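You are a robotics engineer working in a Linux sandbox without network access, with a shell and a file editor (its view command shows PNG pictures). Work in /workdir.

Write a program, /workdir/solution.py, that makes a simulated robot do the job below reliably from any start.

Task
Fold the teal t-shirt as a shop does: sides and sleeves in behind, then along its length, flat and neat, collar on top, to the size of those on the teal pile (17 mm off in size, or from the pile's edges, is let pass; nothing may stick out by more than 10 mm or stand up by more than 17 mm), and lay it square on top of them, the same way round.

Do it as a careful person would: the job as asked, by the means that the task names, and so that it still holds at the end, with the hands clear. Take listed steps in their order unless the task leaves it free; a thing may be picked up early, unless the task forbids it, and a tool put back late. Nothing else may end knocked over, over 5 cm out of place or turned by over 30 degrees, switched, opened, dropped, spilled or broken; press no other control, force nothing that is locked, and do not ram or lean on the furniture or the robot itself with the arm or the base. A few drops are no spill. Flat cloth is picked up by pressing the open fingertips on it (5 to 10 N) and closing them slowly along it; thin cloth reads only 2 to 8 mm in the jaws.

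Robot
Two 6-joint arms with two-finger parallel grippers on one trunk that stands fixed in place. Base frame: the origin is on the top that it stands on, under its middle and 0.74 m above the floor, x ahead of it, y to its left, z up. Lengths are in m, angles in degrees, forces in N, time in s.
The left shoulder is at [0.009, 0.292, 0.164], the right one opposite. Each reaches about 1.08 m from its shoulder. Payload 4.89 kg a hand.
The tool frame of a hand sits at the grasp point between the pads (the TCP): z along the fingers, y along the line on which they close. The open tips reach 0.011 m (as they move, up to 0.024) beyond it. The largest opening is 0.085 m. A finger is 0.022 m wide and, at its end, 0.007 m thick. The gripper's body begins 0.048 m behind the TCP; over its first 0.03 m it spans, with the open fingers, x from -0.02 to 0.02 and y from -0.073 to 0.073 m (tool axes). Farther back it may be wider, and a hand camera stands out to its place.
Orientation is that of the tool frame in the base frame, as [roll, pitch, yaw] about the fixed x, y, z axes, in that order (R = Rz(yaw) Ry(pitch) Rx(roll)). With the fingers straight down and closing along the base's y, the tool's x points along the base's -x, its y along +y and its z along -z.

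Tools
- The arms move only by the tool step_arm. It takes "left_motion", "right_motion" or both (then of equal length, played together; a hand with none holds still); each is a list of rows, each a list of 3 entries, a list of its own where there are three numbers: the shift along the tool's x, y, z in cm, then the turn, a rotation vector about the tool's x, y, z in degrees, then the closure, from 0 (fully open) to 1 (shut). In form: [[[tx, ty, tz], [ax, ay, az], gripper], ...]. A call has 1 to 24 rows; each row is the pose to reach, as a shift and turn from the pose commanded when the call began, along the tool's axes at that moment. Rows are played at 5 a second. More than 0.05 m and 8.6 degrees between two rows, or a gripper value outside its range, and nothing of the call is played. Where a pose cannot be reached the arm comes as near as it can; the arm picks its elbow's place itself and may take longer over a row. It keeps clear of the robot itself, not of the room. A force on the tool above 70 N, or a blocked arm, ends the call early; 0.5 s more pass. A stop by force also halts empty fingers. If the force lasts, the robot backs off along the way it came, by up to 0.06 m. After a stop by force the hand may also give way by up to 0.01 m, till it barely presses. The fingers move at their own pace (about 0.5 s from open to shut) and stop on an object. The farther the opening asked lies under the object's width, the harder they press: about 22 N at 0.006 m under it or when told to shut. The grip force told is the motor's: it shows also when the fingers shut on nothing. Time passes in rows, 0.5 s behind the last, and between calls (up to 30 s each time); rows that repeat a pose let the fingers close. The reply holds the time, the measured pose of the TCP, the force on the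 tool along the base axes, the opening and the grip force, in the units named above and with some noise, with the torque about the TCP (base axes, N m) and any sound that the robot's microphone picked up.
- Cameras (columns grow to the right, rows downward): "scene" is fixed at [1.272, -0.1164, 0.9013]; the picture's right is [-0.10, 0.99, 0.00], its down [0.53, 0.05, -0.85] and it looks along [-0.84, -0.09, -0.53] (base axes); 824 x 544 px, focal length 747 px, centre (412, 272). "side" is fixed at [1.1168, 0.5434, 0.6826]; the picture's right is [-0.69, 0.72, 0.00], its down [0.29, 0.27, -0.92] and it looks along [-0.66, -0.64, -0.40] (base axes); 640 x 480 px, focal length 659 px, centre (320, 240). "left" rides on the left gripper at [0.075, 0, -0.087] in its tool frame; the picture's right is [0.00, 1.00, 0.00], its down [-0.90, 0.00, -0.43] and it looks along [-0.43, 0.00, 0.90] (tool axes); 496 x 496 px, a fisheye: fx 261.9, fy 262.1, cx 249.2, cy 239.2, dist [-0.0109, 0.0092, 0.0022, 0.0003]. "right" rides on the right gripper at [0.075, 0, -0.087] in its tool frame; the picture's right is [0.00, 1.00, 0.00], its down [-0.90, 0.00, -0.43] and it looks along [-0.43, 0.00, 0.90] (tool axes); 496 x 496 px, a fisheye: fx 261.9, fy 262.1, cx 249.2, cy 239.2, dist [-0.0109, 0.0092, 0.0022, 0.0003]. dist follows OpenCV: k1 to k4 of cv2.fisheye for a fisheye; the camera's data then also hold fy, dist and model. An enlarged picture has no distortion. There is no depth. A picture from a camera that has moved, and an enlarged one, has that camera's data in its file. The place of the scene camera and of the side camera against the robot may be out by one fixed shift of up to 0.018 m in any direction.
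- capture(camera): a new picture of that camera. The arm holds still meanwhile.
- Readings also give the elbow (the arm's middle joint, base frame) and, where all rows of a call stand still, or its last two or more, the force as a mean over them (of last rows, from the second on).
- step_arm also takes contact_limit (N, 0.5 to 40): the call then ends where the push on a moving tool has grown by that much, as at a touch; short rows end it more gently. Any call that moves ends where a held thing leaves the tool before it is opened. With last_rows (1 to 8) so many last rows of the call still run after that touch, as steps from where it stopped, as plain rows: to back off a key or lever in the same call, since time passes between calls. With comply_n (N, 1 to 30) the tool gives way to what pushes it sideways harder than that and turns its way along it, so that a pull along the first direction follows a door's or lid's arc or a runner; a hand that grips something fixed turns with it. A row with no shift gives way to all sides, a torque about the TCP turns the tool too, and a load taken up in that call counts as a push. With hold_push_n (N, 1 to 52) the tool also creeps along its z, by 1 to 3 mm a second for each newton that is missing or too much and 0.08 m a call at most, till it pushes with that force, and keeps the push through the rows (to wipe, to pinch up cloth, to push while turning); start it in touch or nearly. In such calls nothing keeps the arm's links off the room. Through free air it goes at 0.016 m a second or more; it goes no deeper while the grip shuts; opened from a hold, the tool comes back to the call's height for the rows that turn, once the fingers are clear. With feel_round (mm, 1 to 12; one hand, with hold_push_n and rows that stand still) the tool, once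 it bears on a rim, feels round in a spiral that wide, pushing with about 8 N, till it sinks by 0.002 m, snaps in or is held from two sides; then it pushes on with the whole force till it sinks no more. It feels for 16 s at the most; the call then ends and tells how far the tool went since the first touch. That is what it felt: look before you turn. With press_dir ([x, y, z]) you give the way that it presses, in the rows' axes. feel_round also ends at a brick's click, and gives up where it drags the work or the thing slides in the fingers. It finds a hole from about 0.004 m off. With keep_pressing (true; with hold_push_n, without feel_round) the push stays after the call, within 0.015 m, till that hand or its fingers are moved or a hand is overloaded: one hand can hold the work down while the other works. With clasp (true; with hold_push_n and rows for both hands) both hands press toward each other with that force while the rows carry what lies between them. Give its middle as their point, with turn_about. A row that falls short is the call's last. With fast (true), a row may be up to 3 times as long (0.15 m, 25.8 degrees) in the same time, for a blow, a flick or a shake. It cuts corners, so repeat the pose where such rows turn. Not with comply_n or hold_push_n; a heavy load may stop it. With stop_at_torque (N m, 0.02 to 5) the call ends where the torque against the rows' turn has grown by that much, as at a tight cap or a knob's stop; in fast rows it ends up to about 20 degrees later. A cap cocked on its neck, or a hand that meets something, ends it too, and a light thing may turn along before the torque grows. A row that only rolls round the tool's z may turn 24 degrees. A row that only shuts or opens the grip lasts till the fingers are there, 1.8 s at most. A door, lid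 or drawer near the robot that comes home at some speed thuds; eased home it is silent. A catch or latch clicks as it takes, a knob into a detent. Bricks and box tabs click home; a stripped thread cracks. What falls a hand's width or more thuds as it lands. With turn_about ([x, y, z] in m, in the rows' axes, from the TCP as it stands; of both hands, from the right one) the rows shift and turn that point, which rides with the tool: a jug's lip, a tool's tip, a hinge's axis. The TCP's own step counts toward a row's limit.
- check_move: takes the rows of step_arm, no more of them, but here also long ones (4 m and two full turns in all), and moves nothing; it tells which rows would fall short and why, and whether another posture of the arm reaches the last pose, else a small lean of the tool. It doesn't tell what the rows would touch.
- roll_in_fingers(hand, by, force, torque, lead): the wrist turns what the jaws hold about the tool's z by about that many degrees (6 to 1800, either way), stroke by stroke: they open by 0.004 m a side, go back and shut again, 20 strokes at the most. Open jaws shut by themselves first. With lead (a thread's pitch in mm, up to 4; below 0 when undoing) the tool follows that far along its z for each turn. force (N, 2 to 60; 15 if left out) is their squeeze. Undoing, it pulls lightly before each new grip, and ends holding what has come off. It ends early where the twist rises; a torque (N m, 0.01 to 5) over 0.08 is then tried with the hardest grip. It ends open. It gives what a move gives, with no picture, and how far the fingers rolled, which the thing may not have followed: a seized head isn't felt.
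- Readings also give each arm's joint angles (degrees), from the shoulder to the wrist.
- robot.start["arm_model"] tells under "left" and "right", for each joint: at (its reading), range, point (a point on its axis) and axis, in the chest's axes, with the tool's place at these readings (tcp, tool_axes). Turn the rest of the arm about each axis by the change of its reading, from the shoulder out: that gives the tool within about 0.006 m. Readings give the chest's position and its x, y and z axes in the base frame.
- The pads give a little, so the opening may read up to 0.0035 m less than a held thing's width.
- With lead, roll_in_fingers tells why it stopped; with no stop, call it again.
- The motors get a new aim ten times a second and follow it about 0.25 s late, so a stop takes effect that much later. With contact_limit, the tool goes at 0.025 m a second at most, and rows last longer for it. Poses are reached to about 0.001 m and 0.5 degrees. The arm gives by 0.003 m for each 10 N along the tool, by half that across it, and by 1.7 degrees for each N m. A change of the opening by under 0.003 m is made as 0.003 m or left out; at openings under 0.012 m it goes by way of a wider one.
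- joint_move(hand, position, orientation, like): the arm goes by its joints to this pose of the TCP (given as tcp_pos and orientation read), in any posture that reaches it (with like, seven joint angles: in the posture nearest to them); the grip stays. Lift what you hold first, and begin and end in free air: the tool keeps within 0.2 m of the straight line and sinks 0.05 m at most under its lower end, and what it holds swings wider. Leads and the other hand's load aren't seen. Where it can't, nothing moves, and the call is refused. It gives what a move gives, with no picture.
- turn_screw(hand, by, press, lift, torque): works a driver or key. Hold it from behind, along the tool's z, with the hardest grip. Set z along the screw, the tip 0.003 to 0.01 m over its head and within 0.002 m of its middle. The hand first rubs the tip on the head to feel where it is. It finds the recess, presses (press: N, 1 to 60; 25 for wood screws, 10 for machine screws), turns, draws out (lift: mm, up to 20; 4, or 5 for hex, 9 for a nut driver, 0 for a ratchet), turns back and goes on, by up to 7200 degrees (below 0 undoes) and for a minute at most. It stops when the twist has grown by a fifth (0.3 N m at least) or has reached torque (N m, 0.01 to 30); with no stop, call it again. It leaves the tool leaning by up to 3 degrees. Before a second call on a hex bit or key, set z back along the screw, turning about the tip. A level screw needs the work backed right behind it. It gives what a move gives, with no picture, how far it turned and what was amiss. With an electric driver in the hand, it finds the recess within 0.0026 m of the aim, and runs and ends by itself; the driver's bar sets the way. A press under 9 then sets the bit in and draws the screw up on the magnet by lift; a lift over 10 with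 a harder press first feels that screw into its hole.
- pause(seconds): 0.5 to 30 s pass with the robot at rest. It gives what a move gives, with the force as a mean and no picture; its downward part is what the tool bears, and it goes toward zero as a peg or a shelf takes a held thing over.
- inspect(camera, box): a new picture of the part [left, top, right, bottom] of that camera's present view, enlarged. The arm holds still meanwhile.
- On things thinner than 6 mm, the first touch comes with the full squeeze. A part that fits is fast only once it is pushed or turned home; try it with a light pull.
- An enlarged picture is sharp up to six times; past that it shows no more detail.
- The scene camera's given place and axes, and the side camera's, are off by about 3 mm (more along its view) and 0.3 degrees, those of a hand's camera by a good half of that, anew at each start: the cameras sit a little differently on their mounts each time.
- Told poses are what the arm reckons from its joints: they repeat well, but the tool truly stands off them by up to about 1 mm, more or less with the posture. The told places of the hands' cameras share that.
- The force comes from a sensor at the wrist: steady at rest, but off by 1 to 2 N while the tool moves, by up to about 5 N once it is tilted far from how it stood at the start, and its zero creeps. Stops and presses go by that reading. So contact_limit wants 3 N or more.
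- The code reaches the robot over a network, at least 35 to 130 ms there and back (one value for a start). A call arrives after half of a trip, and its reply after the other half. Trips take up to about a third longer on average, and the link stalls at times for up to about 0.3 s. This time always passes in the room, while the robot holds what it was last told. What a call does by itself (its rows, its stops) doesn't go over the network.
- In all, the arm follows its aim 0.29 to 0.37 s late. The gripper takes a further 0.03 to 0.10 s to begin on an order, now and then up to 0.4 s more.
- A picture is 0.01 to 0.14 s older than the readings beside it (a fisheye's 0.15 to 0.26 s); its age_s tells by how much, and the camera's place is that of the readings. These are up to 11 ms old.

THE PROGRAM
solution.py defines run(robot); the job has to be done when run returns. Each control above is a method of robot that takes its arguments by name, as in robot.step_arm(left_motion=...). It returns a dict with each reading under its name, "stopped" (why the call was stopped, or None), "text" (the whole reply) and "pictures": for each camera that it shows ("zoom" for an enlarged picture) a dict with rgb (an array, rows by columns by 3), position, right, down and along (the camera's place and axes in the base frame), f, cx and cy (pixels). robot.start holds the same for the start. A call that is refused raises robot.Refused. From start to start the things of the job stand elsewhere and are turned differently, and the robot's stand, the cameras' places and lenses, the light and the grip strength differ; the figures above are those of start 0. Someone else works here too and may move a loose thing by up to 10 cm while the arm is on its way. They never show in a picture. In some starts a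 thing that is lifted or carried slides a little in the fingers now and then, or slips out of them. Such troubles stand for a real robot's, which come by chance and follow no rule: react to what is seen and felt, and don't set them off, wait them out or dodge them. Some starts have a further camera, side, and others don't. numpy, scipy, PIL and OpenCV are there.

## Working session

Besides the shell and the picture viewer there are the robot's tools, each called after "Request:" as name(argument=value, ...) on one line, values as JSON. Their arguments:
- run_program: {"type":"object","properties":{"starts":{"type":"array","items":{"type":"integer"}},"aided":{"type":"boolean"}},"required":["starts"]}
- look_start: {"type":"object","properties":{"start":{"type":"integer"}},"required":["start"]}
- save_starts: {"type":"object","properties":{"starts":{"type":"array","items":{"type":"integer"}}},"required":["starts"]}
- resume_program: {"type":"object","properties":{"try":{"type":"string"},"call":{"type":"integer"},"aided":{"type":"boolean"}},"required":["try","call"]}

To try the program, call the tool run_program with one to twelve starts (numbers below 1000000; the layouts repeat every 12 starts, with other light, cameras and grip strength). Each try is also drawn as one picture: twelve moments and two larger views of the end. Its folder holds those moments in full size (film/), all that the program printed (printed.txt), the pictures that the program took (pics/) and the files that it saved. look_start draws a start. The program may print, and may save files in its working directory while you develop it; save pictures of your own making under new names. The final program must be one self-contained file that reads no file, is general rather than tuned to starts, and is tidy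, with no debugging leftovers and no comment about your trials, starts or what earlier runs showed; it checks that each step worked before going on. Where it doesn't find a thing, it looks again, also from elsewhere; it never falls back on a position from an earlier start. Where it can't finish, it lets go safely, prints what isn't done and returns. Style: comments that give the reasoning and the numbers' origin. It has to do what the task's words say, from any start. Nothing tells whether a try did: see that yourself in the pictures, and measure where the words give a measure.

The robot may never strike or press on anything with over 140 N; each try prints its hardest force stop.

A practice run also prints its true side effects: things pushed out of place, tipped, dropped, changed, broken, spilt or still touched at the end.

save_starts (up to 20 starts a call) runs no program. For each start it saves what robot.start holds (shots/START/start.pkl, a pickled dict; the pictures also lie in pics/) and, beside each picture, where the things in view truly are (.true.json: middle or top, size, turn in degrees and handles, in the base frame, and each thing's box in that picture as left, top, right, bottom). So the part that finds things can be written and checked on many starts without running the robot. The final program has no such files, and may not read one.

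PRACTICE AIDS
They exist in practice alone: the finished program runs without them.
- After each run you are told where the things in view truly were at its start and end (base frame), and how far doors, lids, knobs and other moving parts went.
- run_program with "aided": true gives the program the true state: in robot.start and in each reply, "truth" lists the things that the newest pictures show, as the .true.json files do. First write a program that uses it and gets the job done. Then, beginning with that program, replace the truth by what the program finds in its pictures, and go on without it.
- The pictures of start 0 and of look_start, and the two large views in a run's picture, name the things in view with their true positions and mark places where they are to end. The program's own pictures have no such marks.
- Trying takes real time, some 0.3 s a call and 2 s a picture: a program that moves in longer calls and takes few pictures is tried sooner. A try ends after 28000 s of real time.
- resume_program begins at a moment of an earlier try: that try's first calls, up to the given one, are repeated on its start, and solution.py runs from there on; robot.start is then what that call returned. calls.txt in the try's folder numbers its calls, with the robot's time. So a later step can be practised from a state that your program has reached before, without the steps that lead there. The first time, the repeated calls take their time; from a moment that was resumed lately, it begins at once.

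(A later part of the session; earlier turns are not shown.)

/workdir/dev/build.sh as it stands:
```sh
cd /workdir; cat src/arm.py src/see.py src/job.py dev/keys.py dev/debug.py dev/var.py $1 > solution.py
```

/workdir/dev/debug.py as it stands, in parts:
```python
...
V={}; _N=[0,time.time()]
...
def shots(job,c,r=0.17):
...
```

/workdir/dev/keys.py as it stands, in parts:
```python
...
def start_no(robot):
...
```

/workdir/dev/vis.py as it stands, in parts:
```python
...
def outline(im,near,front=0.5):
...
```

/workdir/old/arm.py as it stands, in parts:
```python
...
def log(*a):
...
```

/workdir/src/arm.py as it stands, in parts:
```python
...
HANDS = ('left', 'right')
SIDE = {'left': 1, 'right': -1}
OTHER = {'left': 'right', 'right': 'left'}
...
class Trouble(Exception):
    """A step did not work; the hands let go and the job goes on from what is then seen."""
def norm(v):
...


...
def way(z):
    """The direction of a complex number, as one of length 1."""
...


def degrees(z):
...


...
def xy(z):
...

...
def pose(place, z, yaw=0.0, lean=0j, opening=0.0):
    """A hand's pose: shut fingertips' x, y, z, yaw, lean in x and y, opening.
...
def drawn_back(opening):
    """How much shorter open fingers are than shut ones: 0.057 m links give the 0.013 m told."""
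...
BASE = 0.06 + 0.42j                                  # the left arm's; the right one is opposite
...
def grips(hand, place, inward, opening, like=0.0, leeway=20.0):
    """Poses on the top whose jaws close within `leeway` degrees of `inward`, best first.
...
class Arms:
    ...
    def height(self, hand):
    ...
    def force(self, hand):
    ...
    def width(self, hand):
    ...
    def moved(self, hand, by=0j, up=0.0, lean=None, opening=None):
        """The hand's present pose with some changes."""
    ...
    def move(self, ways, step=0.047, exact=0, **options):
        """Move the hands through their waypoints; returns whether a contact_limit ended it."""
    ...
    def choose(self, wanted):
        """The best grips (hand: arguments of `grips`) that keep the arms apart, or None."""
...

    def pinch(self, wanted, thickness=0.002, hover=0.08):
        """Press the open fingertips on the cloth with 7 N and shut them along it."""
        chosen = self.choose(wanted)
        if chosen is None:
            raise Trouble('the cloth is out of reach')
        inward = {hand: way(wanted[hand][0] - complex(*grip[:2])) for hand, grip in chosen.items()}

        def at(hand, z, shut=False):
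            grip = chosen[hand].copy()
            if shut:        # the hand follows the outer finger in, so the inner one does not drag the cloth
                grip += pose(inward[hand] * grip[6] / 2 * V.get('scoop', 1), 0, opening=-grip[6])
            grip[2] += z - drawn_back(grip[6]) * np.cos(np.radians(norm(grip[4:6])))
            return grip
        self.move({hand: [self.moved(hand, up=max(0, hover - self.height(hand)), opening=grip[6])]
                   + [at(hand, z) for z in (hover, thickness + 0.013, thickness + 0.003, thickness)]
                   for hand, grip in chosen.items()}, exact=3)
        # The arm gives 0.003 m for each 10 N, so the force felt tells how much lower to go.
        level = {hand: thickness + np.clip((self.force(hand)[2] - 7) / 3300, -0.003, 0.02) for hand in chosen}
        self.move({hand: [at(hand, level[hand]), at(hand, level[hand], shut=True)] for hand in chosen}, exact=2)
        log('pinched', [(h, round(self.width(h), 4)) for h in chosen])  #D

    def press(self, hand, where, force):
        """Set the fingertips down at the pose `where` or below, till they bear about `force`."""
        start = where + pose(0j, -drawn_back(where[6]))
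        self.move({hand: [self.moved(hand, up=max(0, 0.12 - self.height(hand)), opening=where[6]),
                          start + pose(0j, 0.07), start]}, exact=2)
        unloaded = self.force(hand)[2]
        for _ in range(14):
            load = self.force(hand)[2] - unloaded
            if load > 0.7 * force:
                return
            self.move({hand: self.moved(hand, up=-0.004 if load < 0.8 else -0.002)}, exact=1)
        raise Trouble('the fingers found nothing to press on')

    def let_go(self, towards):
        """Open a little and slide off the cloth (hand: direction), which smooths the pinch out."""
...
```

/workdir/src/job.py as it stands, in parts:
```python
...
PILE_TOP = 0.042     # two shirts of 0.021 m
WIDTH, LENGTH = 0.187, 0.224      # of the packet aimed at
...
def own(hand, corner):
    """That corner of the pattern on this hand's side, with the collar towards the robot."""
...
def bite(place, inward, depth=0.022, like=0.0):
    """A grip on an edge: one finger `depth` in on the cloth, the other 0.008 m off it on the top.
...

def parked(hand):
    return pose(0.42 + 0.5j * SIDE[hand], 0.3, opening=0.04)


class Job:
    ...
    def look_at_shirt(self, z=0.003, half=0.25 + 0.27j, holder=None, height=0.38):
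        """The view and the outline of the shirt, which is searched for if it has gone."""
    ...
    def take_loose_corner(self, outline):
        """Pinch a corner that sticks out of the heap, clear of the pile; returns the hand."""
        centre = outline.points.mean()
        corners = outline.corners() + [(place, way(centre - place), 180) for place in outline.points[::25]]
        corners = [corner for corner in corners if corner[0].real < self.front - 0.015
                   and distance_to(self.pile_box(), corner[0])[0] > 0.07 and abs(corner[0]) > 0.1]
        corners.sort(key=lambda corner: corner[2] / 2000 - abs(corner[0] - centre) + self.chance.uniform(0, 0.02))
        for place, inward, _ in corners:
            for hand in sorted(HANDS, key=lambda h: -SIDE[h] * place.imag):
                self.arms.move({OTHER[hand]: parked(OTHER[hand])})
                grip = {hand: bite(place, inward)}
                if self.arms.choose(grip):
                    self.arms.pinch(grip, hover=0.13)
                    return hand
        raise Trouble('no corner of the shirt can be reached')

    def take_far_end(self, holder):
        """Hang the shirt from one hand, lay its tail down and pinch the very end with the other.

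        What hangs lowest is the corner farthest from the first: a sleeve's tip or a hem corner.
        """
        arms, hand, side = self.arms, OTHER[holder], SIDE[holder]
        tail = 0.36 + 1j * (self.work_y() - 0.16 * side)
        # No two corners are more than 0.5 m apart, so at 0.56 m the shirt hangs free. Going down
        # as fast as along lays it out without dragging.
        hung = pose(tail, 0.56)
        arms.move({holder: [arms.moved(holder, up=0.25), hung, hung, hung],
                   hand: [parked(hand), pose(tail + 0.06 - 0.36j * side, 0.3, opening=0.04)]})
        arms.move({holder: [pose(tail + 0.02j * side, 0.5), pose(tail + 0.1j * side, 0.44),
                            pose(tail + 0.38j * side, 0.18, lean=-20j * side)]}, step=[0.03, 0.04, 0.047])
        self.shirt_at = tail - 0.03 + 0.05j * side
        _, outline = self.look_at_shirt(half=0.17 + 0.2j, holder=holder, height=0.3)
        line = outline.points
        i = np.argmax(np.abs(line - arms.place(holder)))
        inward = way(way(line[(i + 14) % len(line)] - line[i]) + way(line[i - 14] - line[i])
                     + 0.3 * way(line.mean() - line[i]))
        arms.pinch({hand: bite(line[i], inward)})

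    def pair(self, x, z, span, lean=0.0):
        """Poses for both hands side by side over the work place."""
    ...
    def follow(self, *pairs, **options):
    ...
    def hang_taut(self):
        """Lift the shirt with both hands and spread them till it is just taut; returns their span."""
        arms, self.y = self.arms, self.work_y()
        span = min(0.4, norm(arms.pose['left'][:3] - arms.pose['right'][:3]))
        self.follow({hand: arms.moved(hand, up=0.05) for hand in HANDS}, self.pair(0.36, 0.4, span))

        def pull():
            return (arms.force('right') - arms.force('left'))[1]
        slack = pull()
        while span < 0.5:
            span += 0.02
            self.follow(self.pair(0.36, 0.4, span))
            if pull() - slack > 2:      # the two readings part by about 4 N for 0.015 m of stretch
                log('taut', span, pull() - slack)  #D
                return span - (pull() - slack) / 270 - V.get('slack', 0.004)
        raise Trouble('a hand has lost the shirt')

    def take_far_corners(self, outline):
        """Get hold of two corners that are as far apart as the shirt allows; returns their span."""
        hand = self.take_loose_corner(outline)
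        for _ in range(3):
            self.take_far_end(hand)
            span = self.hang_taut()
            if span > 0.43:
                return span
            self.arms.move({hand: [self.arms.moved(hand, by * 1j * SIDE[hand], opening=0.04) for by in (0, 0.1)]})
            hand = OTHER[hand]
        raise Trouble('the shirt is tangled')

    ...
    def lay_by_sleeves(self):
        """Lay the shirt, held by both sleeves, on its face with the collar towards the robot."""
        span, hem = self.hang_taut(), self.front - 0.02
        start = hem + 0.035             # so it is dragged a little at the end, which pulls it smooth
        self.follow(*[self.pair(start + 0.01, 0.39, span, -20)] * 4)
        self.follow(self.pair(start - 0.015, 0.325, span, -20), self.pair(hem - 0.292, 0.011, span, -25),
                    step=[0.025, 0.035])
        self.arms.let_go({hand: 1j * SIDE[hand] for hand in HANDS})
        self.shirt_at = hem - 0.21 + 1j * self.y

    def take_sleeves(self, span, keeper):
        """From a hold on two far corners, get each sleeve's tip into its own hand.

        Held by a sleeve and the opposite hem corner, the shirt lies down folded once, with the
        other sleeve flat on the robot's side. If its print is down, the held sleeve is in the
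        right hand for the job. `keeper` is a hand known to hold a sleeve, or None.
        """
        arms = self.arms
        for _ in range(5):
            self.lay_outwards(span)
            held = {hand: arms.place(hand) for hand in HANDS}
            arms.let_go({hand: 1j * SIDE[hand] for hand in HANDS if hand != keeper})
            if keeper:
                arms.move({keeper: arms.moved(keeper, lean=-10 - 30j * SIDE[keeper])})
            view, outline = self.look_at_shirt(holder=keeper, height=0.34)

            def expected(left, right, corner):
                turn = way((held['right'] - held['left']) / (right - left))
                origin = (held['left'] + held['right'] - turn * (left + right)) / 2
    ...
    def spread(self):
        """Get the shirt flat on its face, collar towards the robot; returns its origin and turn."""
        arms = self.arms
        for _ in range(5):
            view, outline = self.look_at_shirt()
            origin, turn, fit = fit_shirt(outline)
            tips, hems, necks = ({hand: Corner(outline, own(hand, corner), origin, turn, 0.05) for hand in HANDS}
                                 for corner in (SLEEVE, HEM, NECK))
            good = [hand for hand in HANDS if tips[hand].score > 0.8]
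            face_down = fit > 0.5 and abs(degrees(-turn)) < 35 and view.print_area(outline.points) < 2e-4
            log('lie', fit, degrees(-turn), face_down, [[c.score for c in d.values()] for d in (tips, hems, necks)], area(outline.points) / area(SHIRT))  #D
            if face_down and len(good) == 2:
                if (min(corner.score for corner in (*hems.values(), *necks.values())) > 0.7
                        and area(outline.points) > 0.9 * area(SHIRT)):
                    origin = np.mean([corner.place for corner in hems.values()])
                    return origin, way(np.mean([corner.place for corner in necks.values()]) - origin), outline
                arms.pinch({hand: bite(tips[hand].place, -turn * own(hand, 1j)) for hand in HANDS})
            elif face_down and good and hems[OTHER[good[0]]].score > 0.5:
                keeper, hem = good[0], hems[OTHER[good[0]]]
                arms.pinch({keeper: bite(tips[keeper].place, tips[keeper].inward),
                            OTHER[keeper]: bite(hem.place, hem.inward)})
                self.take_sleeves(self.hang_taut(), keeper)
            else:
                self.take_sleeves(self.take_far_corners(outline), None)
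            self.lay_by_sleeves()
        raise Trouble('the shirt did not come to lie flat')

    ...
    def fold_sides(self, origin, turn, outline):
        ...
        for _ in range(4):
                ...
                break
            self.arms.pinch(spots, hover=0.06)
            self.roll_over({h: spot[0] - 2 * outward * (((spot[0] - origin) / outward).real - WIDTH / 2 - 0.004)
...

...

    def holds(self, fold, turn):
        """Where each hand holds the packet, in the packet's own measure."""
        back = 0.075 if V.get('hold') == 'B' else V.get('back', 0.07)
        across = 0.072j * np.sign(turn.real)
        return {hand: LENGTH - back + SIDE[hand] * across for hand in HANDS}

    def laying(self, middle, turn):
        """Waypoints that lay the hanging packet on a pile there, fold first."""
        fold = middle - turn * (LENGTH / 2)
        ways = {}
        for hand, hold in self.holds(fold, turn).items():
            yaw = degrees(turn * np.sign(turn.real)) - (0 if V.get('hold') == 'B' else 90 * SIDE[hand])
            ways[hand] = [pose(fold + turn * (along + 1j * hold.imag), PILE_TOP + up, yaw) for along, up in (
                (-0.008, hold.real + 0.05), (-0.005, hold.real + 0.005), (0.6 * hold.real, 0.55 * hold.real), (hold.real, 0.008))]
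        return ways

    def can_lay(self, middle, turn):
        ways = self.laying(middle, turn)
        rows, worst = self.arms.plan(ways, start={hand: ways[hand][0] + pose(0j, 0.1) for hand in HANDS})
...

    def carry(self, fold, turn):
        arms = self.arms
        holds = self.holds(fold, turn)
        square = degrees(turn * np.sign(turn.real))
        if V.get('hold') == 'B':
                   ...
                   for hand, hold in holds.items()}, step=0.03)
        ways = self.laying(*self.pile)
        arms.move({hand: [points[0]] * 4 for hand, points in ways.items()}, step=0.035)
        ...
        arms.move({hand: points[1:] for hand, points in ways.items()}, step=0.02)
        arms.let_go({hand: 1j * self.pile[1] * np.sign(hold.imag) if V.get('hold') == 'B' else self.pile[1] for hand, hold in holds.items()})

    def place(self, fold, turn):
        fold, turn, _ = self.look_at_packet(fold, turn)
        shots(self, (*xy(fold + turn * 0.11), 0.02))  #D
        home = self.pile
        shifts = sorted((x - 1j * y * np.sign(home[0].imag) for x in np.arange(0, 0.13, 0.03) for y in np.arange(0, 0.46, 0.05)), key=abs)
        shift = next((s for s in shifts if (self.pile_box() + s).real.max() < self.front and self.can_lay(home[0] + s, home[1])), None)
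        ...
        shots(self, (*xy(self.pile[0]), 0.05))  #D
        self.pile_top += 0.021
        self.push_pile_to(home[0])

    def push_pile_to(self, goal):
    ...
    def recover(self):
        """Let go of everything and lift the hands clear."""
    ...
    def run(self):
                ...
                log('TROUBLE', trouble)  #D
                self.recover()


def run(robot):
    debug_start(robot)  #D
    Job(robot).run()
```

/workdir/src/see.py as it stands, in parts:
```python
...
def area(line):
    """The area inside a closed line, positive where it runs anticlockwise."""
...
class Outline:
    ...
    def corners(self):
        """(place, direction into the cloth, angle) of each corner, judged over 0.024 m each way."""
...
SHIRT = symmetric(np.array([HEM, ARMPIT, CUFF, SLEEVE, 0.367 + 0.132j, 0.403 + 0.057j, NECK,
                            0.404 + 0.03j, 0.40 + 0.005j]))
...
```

View /workdir/tmp/a.png

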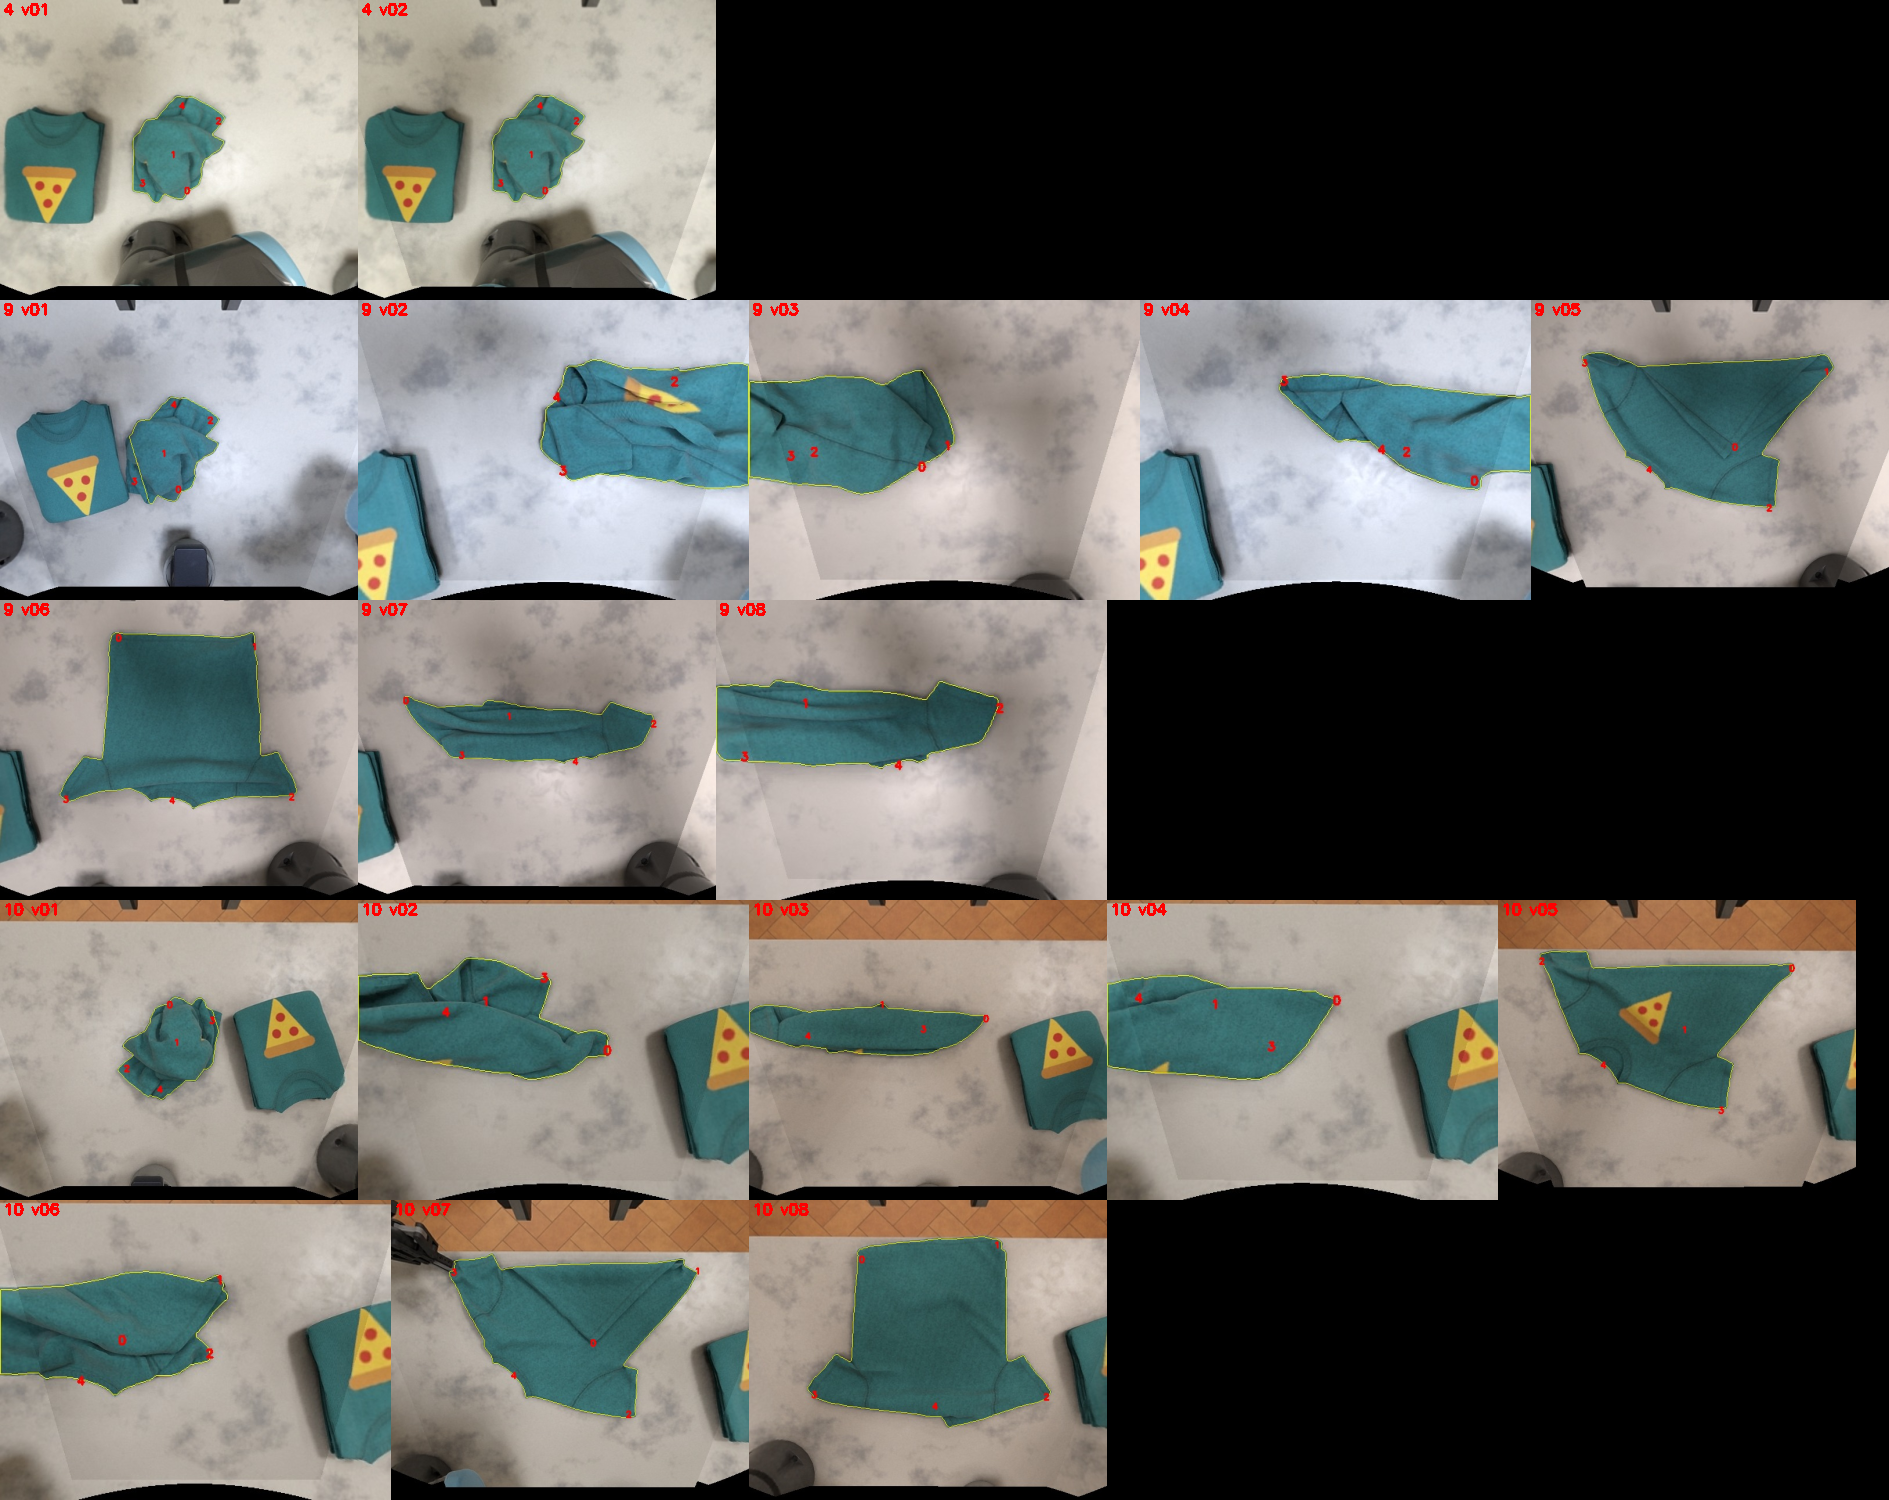

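```bash
cd /workdir; cat > dev/rep.py <<'E'
class Ed:
    def __init__(s,f): s.f='/workdir/src/'+f; s.s=open(s.f).read()
    def rep(s,a,b):
        assert s.s.count(a)==1,(a,s.s.count(a)); s.s=s.s.replace(a,b); s.save()
    def cut(s,a,z,b):
        assert s.s.count(a)==1,(a,s.s.count(a)); i=s.s.index(a); j=s.s.index(z,i+1); s.s=s.s[:i]+b+s.s[j:]; s.save()
    def save(s): open(s.f,'w').write(s.s)
E
python3 - <<'E'
exec(open('dev/rep.py').read())
a=Ed('arm.py')
a.cut("    def pinch(self, wanted","    def press(",'''    def pinch(self, wanted, thickness=0.002, hover=0.08, scoop=1.0):
        """Press the open fingertips on the cloth with 5 to 10 N and shut them along it."""
        chosen = self.choose(wanted)
        if chosen is None:
            raise Trouble('the cloth is out of reach')
        inward = {hand: way(wanted[hand][0] - complex(*grip[:2])) for hand, grip in chosen.items()}

        def at(hand, z, shut=False):
            grip = chosen[hand].copy()
            if shut:        # the hand follows the outer finger in, so the inner one does not drag the cloth
                grip += pose(inward[hand] * grip[6] / 2 * scoop, 0, opening=-grip[6])
            grip[2] += z - drawn_back(grip[6]) * np.cos(np.radians(norm(grip[4:6])))
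            return grip
        for _ in range(3):
            self.move({hand: [self.moved(hand, up=max(0, hover - self.height(hand)), opening=grip[6]),
                              at(hand, hover), at(hand, thickness + 0.014)] for hand, grip in chosen.items()}, exact=2)
            unloaded = {hand: self.force(hand)[2] for hand in chosen}
            level = dict.fromkeys(chosen, thickness)
            for _ in range(5):
                self.move({hand: at(hand, level[hand]) for hand in chosen}, exact=1)
                load = {hand: self.force(hand)[2] - unloaded[hand] for hand in chosen}
                # Arm and pads give about 0.001 m for each 2.2 N.
                level = {hand: level[hand] - np.clip((7.5 - load[hand]) / 2200, -0.01, 0.003) for hand in chosen}
                if all(3.5 < load[hand] < 14 for hand in chosen):
                    break
            self.move({hand: [at(hand, level[hand]), at(hand, level[hand], shut=True)] for hand in chosen}, exact=2)
            log('pinched', [(h, round(self.width(h), 4), self.force(h)[2] - unloaded[h]) for h in chosen])  #D
            # Empty jaws read 0; a sound hold on a double layer reads 0.0015 m or more.
            chosen = {hand: grip + pose(0.006 * inward[hand], 0) for hand, grip in chosen.items() if self.width(hand) < 0.0009}
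            if not chosen:
                return
            hover = thickness + 0.03
        raise Trouble('the fingers did not get hold of the cloth')

''')
j=Ed('job.py')
j.cut("        corners.sort(key=","    def take_far_end",'''        corners.sort(key=lambda corner: corner[2] / 2000 - abs(corner[0] - centre) + self.chance.uniform(0, 0.01)
                     + max(0, 0.2 - abs(corner[0].real + 1j * abs(corner[0].imag) - BASE)))
        for place, inward, _ in corners:
            for hand in ('right', 'left'):
                grip = bite(place, inward)
                if len(grips(hand, *grip)[0]) and abs(place - BASE.real - 1j * SIDE[hand] * BASE.imag) < 0.8:
                    self.arms.move({OTHER[hand]: parked(OTHER[hand], place)})
                    self.arms.pinch({hand: grip}, hover=0.13)
                    return hand
        raise Trouble('no corner of the shirt can be reached')

''')
j.rep('''def parked(hand):
    return pose(0.42 + 0.5j * SIDE[hand], 0.3, opening=0.04)''','''def parked(hand, work=0j):
    """Out of the way of the other hand, which works at that place."""
    return pose(0.42 + 1j * SIDE[hand] * max(0.5, SIDE[hand] * work.imag + 0.35), 0.3, opening=0.04)''')
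j.cut("        span = min(0.4, norm(","    def take_far_corners",'''        span = min(0.44, norm(arms.pose['left'][:3] - arms.pose['right'][:3]))
        self.follow({hand: arms.moved(hand, up=0.05) for hand in HANDS}, *[self.pair(0.36, 0.4, span)] * 4)

        def pull():
            return (arms.force('right') - arms.force('left'))[1]
        slack = pull()
        while span < 0.55:
            span += 0.02
            self.follow(*[self.pair(0.36, 0.4, span)] * 3)
            log('span', span, pull() - slack)  #D
            if pull() - slack > 2:      # the two readings part by about 4 N for 0.015 m of stretch
                log('taut', span, pull() - slack)  #D
                return span - (pull() - slack) / 270 - 0.004
        raise Trouble('a hand has lost the shirt')

''')
j.cut("        span, hem = self.hang_taut(), self.front - 0.02","        self.arms.let_go({hand: 1j * SIDE[hand] for hand in HANDS})\n        self.shirt_at = hem",'''        taut, hem = self.hang_taut(), self.front - 0.02
        name = V['lays'].pop(0) if V['lays'] else V['lay']; slack, path, lean = LAYS[name]; log('LAY', name)  #D
        span, start, end = taut - slack, hem + 0.02, hem - 0.31
        last = max(span, taut - 0.025)
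        self.follow(*[self.pair(start + 0.01, 0.39, span, -20)] * 4)
        if path == 'diag':
            self.follow(self.pair(start - 0.015, 0.325, span, -20), self.pair(end, 0.02, span, lean), self.pair(end, 0.011, last, lean),
                    step=[0.025, 0.035, 0.03])
        else:
            back = path
            self.follow(self.pair(start - 0.015, 0.325, span, -20), self.pair(end + 0.06, 0.13, span, lean), self.pair(end + 0.06 + back, 0.02, span, lean), self.pair(end, 0.011, last, lean),
                    step=[0.025, 0.035, 0.03, 0.03])
''')
j.cut("            if face_down and len(good) == 2:","            elif face_down and good and",'''            found = min(tip.score for tip in tips.values()) > 0.4 and min(hem.score for hem in hems.values()) > 0.7
            if face_down and found:
                if (len(good) == 2 and min(neck.score for neck in necks.values()) > 0.7
                        and area(outline.points) > 0.9 * area(SHIRT) and not V['lays']):
                    origin = np.mean([corner.place for corner in hems.values()])
                    return origin, way(np.mean([corner.place for corner in necks.values()]) - origin), outline
                arms.pinch({hand: bite(tips[hand].place, -turn * own(hand, 1j)) for hand in HANDS})
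''')
j.rep("        for _ in range(5):\n            view, outline = self.look_at_shirt()\n","        for _ in range(V.get('rounds', 5)):\n            view, outline = self.look_at_shirt()\n")
j.rep("tips[hand].score > 0.8]","tips[hand].score > 0.72]")
j.rep("self.arms.pinch(spots, hover=0.06)","self.arms.pinch(spots, hover=0.06, scoop=V['scoop'])")
E
cat > dev/var.py <<'E'
LAYS=dict(B=(0.04,'diag',-25),C=(0.08,'diag',-25),D=(0.01,0.0,-25),E=(0.04,0.02,-25),F=(0.01,'diag',-48),G=(0.04,'diag',-48))
def variants(robot):
    try: n=start_no(robot)
    except Exception: n=0
    L=list('BDCFEG'); L=L[n%6:]+L[:n%6]
    return dict(n=n,tries=2,rounds=10,scoop=[1,0][n%2],hold='AB'[(n//2)%2],clear=[0.05,0.08,0.12][n%3],lays=L[:5],lay=L[5] if n%2 else 'B')
E
sh dev/build.sh;  python3 dev/dry.py 0 1 2 3 4 5 6 7 8 9 10 11 | cut -c1-200 | head -40
```

```text
== 0 sim 249 cpu 3.8
== 1 sim 248 cpu 3.0
== 2 sim 244 cpu 3.8
== 3 sim 266 cpu 3.9
== 4 sim 271 cpu 6.0
== 5 sim 268 cpu 4.2
== 6 sim 247 cpu 3.4
== 7 sim 270 cpu 5.7
== 8 sim 247 cpu 4.2
== 9 sim 274 cpu 5.0
== 10 sim 248 cpu 3.4
== 11 sim 244 cpu 3.3
```

```bash
cd /workdir; python3 - <<'E'
exec(open('dev/rep.py').read())
j=Ed('job.py')
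j.cut("    def holds(self, fold, turn):","    def can_lay",'''    def holds(self, fold, turn):
        """The packet's end that hangs lowest, the direction from it to the hands, and each hand's place in that measure."""
        end, ahead = (fold + turn * LENGTH, -turn) if V['hold'] == 'C' else (fold, turn)
        back = dict(A=0.07, B=0.075, C=0.028)[V['hold']]
        across = 0.072j * np.sign(ahead.real)
        return end, ahead, {hand: LENGTH - back + SIDE[hand] * across for hand in HANDS}

    def laying(self, middle, turn):
        """Waypoints that lay the hanging packet on a pile there."""
        end, ahead, holds = self.holds(middle - turn * (LENGTH / 2), turn)
        ways = {}
        for hand, hold in holds.items():
            yaw = degrees(turn * np.sign(turn.real)) - (0 if V.get('hold') == 'B' else 90 * SIDE[hand])
            ways[hand] = [pose(end + ahead * (along + 1j * hold.imag), PILE_TOP + up, yaw) for along, up in (
                (-0.008, hold.real + 0.05), (-0.005, hold.real + 0.005), (0.6 * hold.real, 0.4 * hold.real + 0.022), (hold.real, 0.008))]
        return ways

''')
j.cut("        holds = self.holds(fold, turn)\n        square","        ways = self.laying(*self.pile)",'''        end, ahead, holds = self.holds(fold, turn)
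        square = degrees(turn * np.sign(turn.real))
        if V.get('hold') == 'B':
            arms.pinch({hand: (end + ahead * hold, -1j * ahead * np.sign(hold.imag), 0.04, square) for hand, hold in holds.items()}, 0.006)
        else:
            arms.pinch({hand: (end + ahead * hold, -ahead, LENGTH - hold.real + (0.014 if V['hold'] == 'C' else -0.008), square - 90 * SIDE[hand]) for hand, hold in holds.items()}, 0.006)
        shots(self, (*xy(fold + turn * 0.11), 0.02))  #D
        arms.move({hand: [arms.moved(hand, -ahead * hold.real * part, hold.real * up) for part, up in ((0.15, 0.4), (0.6, 0.9), (1, 1.6))]
                   for hand, hold in holds.items()}, step=0.03)
''')
j.rep("if V.get('hold') == 'B' else self.pile[1] for hand","if V.get('hold') == 'B' else ahead / turn * self.pile[1] for hand")
j.rep("""        shots(self, (*xy(fold + turn * 0.11), 0.02))  #D
        home = self.pile
""","""        shots(self, (*xy(fold + turn * 0.11), 0.02))  #D
        home = self.pile
""")
j.rep("""        self.pile_top += 0.021
""","""        self.pile_top += 0.021
        V['tries'] = 0  #D
""")
j.rep("""                self.recover()


def run""","""                self.recover()
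                if not V['tries']: return  #D


def run""")
E
sed -i "s/hold='AB'\[(n\/\/2)%2\],clear=\[0.05,0.08,0.12\]\[n%3\]/hold='ABC'[n%3],clear=[0.04,0.07,0.11][(n\/\/2)%3]/" dev/var.py; cat dev/var.py
sh dev/build.sh;  python3 dev/dry.py 0 1 2 3 4 5 6 7 8 9 10 11 | cut -c1-200 | head -40
```

```text
LAYS=dict(B=(0.04,'diag',-25),C=(0.08,'diag',-25),D=(0.01,0.0,-25),E=(0.04,0.02,-25),F=(0.01,'diag',-48),G=(0.04,'diag',-48))
def variants(robot):
    try: n=start_no(robot)
    except Exception: n=0
    L=list('BDCFEG'); L=L[n%6:]+L[:n%6]
    return dict(n=n,tries=2,rounds=10,scoop=[1,0][n%2],hold='ABC'[n%3],clear=[0.04,0.07,0.11][(n//2)%3],lays=L[:5],lay=L[5] if n%2 else 'B')
== 0 sim 249 cpu 4.2
== 1 sim 247 cpu 3.3
== 2 sim 246 cpu 5.6
== 3 sim 267 cpu 4.6
== 4 sim 271 cpu 5.5
== 5 sim 268 cpu 4.3
== 6 sim 251 cpu 4.6
== 7 sim 270 cpu 5.6
== 8 sim 247 cpu 3.8
== 9 sim 274 cpu 3.9
== 10 sim 249 cpu 3.6
== 11 sim 246 cpu 3.9
```

Request:
run_program(starts=[0,1,2,3,4,5,6,7,8,9,10,11], aided=true)

```text
start 0: the program ran to its end; ended at 162 s after 91 calls; force stops 0; side effects: none; picture: runs/019_start0/film.png
truly, at the start (base frame, m): teal t-shirt middle [0.191, -0.082, 0.032], its own corners (two of the hem, then the upper outer ends) [[0.268, -0.042, 0.002], [0.2, -0.083, 0.002], [0.115, -0.002, 0.001], [0.268, -0.136, 0.001]], the middle of its top edge [0.097, -0.083, 0.002], 21% lying open; folded teal t-shirt middle [0.38, -0.281, 0.031], turned 90.0 degrees; folded teal t-shirt middle [0.37, -0.284, 0.01], turned 87.0 degrees
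truly, at the end (base frame, m): teal t-shirt middle [0.366, 0.312, 0.039], its own corners (two of the hem, then the upper outer ends) [[0.294, 0.298, 0.002], [0.41, 0.302, 0.002], [0.447, 0.273, 0.013], [0.353, 0.343, 0.026]], the middle of its top edge [0.339, 0.37, 0.061], 15% lying open; folded teal t-shirt middle [0.38, -0.281, 0.031], turned 90.0 degrees; folded teal t-shirt middle [0.37, -0.284, 0.01], turned 87.0 degrees

start 1: the program ran to its end; ended at 618 s after 332 calls; force stops 0; side effects: none; picture: runs/019_start1/film.png
truly, at the start (base frame, m): teal t-shirt middle [0.229, -0.058, 0.032], its own corners (two of the hem, then the upper outer ends) [[0.301, -0.009, 0.002], [0.238, -0.058, 0.002], [0.144, 0.012, 0.001], [0.312, -0.102, 0.001]], the middle of its top edge [0.136, -0.07, 0.002], 20% lying open; folded teal t-shirt middle [0.381, -0.301, 0.031], turned 95.0 degrees; folded teal t-shirt middle [0.369, -0.308, 0.01], turned 92.0 degrees
truly, at the end (base frame, m): teal t-shirt middle [0.366, 0.069, 0.006], its own corners (two of the hem, then the upper outer ends) [[0.578, 0.233, -0.01], [0.577, -0.089, -0.002], [0.236, -0.166, 0.002], [0.233, 0.301, 0.004]], the middle of its top edge [0.312, 0.066, 0.005], 79% lying open; folded teal t-shirt middle [0.382, -0.303, 0.031], turned 96.0 degrees; folded teal t-shirt middle [0.37, -0.311, 0.01], turned 93.0 degrees

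start 2: the program ran to its end; ended at 189 s after 108 calls; force stops 0; side effects: none; picture: runs/019_start2/film.png
truly, at the start (base frame, m): teal t-shirt middle [0.245, -0.008, 0.032], its own corners (two of the hem, then the upper outer ends) [[0.332, -0.01, 0.002], [0.253, -0.013, 0.002], [0.217, 0.098, 0.001], [0.287, -0.092, 0.001]], the middle of its top edge [0.163, 0.037, 0.002], 21% lying open; folded teal t-shirt middle [0.304, -0.369, 0.031], turned 90.0 degrees; folded teal t-shirt middle [0.294, -0.372, 0.01], turned 88.0 degrees
truly, at the end (base frame, m): teal t-shirt middle [0.341, 0.016, 0.006], its own corners (two of the hem, then the upper outer ends) [[0.532, 0.189, 0.002], [0.56, -0.125, 0.01], [0.223, -0.225, 0.006], [0.236, 0.221, 0.004]], the middle of its top edge [0.315, -0.005, 0.002], 76% lying open

start 3: the program ran to its end; ended at 605 s after 316 calls; force stops 0; side effects: none; picture: runs/019_start3/film.png
truly, at the start (base frame, m): teal t-shirt middle [0.238, -0.172, 0.032], its own corners (two of the hem, then the upper outer ends) [[0.325, -0.182, 0.002], [0.245, -0.178, 0.002], [0.221, -0.063, 0.001], [0.272, -0.259, 0.001]], the middle of its top edge [0.16, -0.119, 0.002], 21% lying open; folded teal t-shirt middle [0.363, -0.465, 0.031], turned 88.0 degrees; folded teal t-shirt middle [0.353, -0.466, 0.01], turned 85.0 degrees
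truly, at the end (base frame, m): teal t-shirt middle [0.367, 0.004, 0.007], its own corners (two of the hem, then the upper outer ends) [[0.576, 0.168, -0.013], [0.578, -0.153, -0.008], [0.233, -0.227, 0.007], [0.232, 0.237, 0.01]], the middle of its top edge [0.262, -0.001, 0.002], 78% lying open; folded teal t-shirt middle [0.363, -0.465, 0.031], turned 88.0 degrees; folded teal t-shirt middle [0.353, -0.466, 0.01], turned 85.0 degrees

start 4: the program ran to its end; ended at 403 s after 212 calls; force stops 0; side effects: none; picture: runs/019_start4/film.png
truly, at the start (base frame, m): teal t-shirt middle [0.284, 0.384, 0.032], its own corners (two of the hem, then the upper outer ends) [[0.202, 0.357, 0.002], [0.276, 0.386, 0.002], [0.346, 0.292, 0.001], [0.218, 0.449, 0.001]], the middle of its top edge [0.377, 0.368, 0.002], 20% lying open; folded teal t-shirt middle [0.252, 0.621, 0.031], turned -94.0 degrees; folded teal t-shirt middle [0.262, 0.62, 0.01], turned -96.0 degrees
truly, at the end (base frame, m): teal t-shirt middle [0.358, 0.004, 0.007], its own corners (two of the hem, then the upper outer ends) [[0.567, 0.166, 0.002], [0.568, -0.15, 0.008], [0.223, -0.218, 0.015], [0.229, 0.231, 0.016]], the middle of its top edge [0.235, -0.003, 0.002], 80% lying open; folded teal t-shirt middle [0.252, 0.621, 0.031], turned -94.0 degrees; folded teal t-shirt middle [0.262, 0.62, 0.01], turned -96.0 degrees

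start 5: the program ran to its end; ended at 611 s after 333 calls; force stops 0; side effects: none; picture: runs/019_start5/film.png
truly, at the start (base frame, m): teal t-shirt middle [0.15, -0.22, 0.032], its own corners (two of the hem, then the upper outer ends) [[0.235, -0.235, 0.002], [0.156, -0.226, 0.002], [0.139, -0.11, 0.001], [0.178, -0.309, 0.001]], the middle of its top edge [0.075, -0.163, 0.002], 21% lying open; folded teal t-shirt middle [0.315, -0.534, 0.031], turned 83.0 degrees; folded teal t-shirt middle [0.305, -0.53, 0.01], turned 80.0 degrees
truly, at the end (base frame, m): teal t-shirt middle [0.306, 0.001, 0.005], its own corners (two of the hem, then the upper outer ends) [[0.522, 0.157, -0.003], [0.51, -0.166, 0.011], [0.189, -0.234, 0.001], [0.191, 0.241, 0.01]], the middle of its top edge [0.266, 0.01, 0.002], 79% lying open; folded teal t-shirt middle [0.315, -0.534, 0.031], turned 83.0 degrees; folded teal t-shirt middle [0.305, -0.53, 0.01], turned 80.0 degrees

start 6: the program ran to its end; ended at 576 s after 309 calls; force stops 0; side effects: none; picture: runs/019_start6/film.png
truly, at the start (base frame, m): teal t-shirt middle [0.19, -0.072, 0.032], its own corners (two of the hem, then the upper outer ends) [[0.272, -0.044, 0.002], [0.198, -0.075, 0.001], [0.126, 0.018, 0.001], [0.257, -0.136, 0.001]], the middle of its top edge [0.097, -0.059, 0.002], 20% lying open; folded teal t-shirt middle [0.277, -0.248, 0.031], turned 119.0 degrees; folded teal t-shirt middle [0.271, -0.252, 0.01], turned 116.0 degrees
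truly, at the end (base frame, m): teal t-shirt middle [0.308, 0.092, 0.006], its own corners (two of the hem, then the upper outer ends) [[0.505, 0.253, 0.002], [0.516, -0.059, 0.003], [0.176, -0.143, 0.002], [0.189, 0.32, 0.001]], the middle of its top edge [0.28, 0.082, 0.002], 76% lying open; folded teal t-shirt middle [0.28, -0.259, 0.031], turned 122.0 degrees; folded teal t-shirt middle [0.274, -0.263, 0.01], turned 119.0 degrees

start 7: the program ran to its end; ended at 471 s after 251 calls; force stops 0; side effects: none; picture: runs/019_start7/film.png
truly, at the start (base frame, m): teal t-shirt middle [0.311, 0.309, 0.032], its own corners (two of the hem, then the upper outer ends) [[0.224, 0.303, 0.002], [0.303, 0.314, 0.002], [0.349, 0.206, 0.001], [0.261, 0.389, 0.001]], the middle of its top edge [0.397, 0.273, 0.002], 20% lying open; folded teal t-shirt middle [0.264, 0.654, 0.031], turned -84.0 degrees; folded teal t-shirt middle [0.276, 0.663, 0.01], turned -87.0 degrees
truly, at the end (base frame, m): teal t-shirt middle [0.357, 0.01, 0.007], its own corners (two of the hem, then the upper outer ends) [[0.57, 0.157, 0.004], [0.566, -0.15, 0.008], [0.228, -0.222, 0.014], [0.228, 0.232, 0.015]], the middle of its top edge [0.242, 0.009, 0.011], 80% lying open; folded teal t-shirt middle [0.264, 0.654, 0.031], turned -84.0 degrees; folded teal t-shirt middle [0.276, 0.663, 0.01], turned -87.0 degrees

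start 8: the program ran to its end; ended at 347 s after 185 calls; force stops 0; side effects: none; picture: runs/019_start8/film.png
truly, at the start (base frame, m): teal t-shirt middle [0.225, -0.084, 0.032], its own corners (two of the hem, then the upper outer ends) [[0.309, -0.065, 0.002], [0.233, -0.087, 0.002], [0.172, 0.013, 0.001], [0.285, -0.155, 0.001]], the middle of its top edge [0.134, -0.059, 0.002], 21% lying open; folded teal t-shirt middle [0.377, -0.329, 0.031], turned 82.0 degrees; folded teal t-shirt middle [0.367, -0.325, 0.01], turned 80.0 degrees
truly, at the end (base frame, m): teal t-shirt middle [0.353, 0.049, 0.007], its own corners (two of the hem, then the upper outer ends) [[0.565, 0.217, 0.001], [0.567, -0.106, 0.009], [0.214, -0.186, 0.007], [0.22, 0.282, 0.003]], the middle of its top edge [0.22, 0.043, 0.002], 82% lying open; folded teal t-shirt middle [0.377, -0.329, 0.031], turned 82.0 degrees; folded teal t-shirt middle [0.367, -0.325, 0.01], turned 80.0 degrees

start 9: the program ran to its end; ended at 320 s after 170 calls; force stops 0; side effects: none; picture: runs/019_start9/film.png
truly, at the start (base frame, m): teal t-shirt middle [0.232, 0.043, 0.032], its own corners (two of the hem, then the upper outer ends) [[0.149, 0.018, 0.002], [0.223, 0.047, 0.002], [0.292, -0.049, 0.001], [0.166, 0.109, 0.001]], the middle of its top edge [0.324, 0.027, 0.002], 21% lying open; folded teal t-shirt middle [0.214, 0.226, 0.031], turned -74.0 degrees
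truly, at the end (base frame, m): teal t-shirt middle [0.471, -0.184, 0.015], its own corners (two of the hem, then the upper outer ends) [[0.519, 0.023, 0.019], [0.505, -0.082, 0.001], [0.383, -0.285, 0.007], [0.329, -0.214, 0.009]], the middle of its top edge [0.503, -0.385, 0.009], 37% lying open

start 10: the program ran to its end; ended at 598 s after 319 calls; force stops 0; side effects: none; picture: runs/019_start10/film.png
truly, at the start (base frame, m): teal t-shirt middle [0.296, -0.044, 0.032], its own corners (two of the hem, then the upper outer ends) [[0.382, -0.032, 0.002], [0.304, -0.047, 0.002], [0.251, 0.057, 0.001], [0.35, -0.12, 0.001]], the middle of its top edge [0.207, -0.012, 0.002], 21% lying open; folded teal t-shirt middle [0.284, -0.27, 0.031], turned 107.0 degrees; folded teal t-shirt middle [0.275, -0.282, 0.01], turned 104.0 degrees
truly, at the end (base frame, m): teal t-shirt middle [0.365, 0.103, 0.006], its own corners (two of the hem, then the upper outer ends) [[0.577, 0.271, -0.002], [0.58, -0.05, -0.004], [0.229, -0.127, 0.01], [0.225, 0.33, 0.012]], the middle of its top edge [0.294, 0.092, 0.002], 80% lying open; folded teal t-shirt middle [0.284, -0.276, 0.031], turned 107.0 degrees; folded teal t-shirt middle [0.275, -0.286, 0.01], turned 104.0 degrees

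start 11: the program ran to its end; ended at 328 s after 171 calls; force stops 0; side effects: none; picture: runs/019_start11/film.png
truly, at the start (base frame, m): teal t-shirt middle [0.242, -0.009, 0.032], its own corners (two of the hem, then the upper outer ends) [[0.327, -0.03, 0.002], [0.248, -0.016, 0.002], [0.238, 0.101, 0.001], [0.265, -0.1, 0.001]], the middle of its top edge [0.171, 0.052, 0.002], 20% lying open; folded teal t-shirt middle [0.38, -0.338, 0.031], turned 80.0 degrees; folded teal t-shirt middle [0.37, -0.336, 0.01], turned 77.0 degrees
truly, at the end (base frame, m): teal t-shirt middle [0.343, 0.048, 0.003], its own corners (two of the hem, then the upper outer ends) [[0.568, 0.214, 0.003], [0.571, -0.112, 0.001], [0.23, -0.202, 0.004], [0.229, 0.29, 0.012]], the middle of its top edge [0.15, 0.046, 0.002], 99% lying open
```

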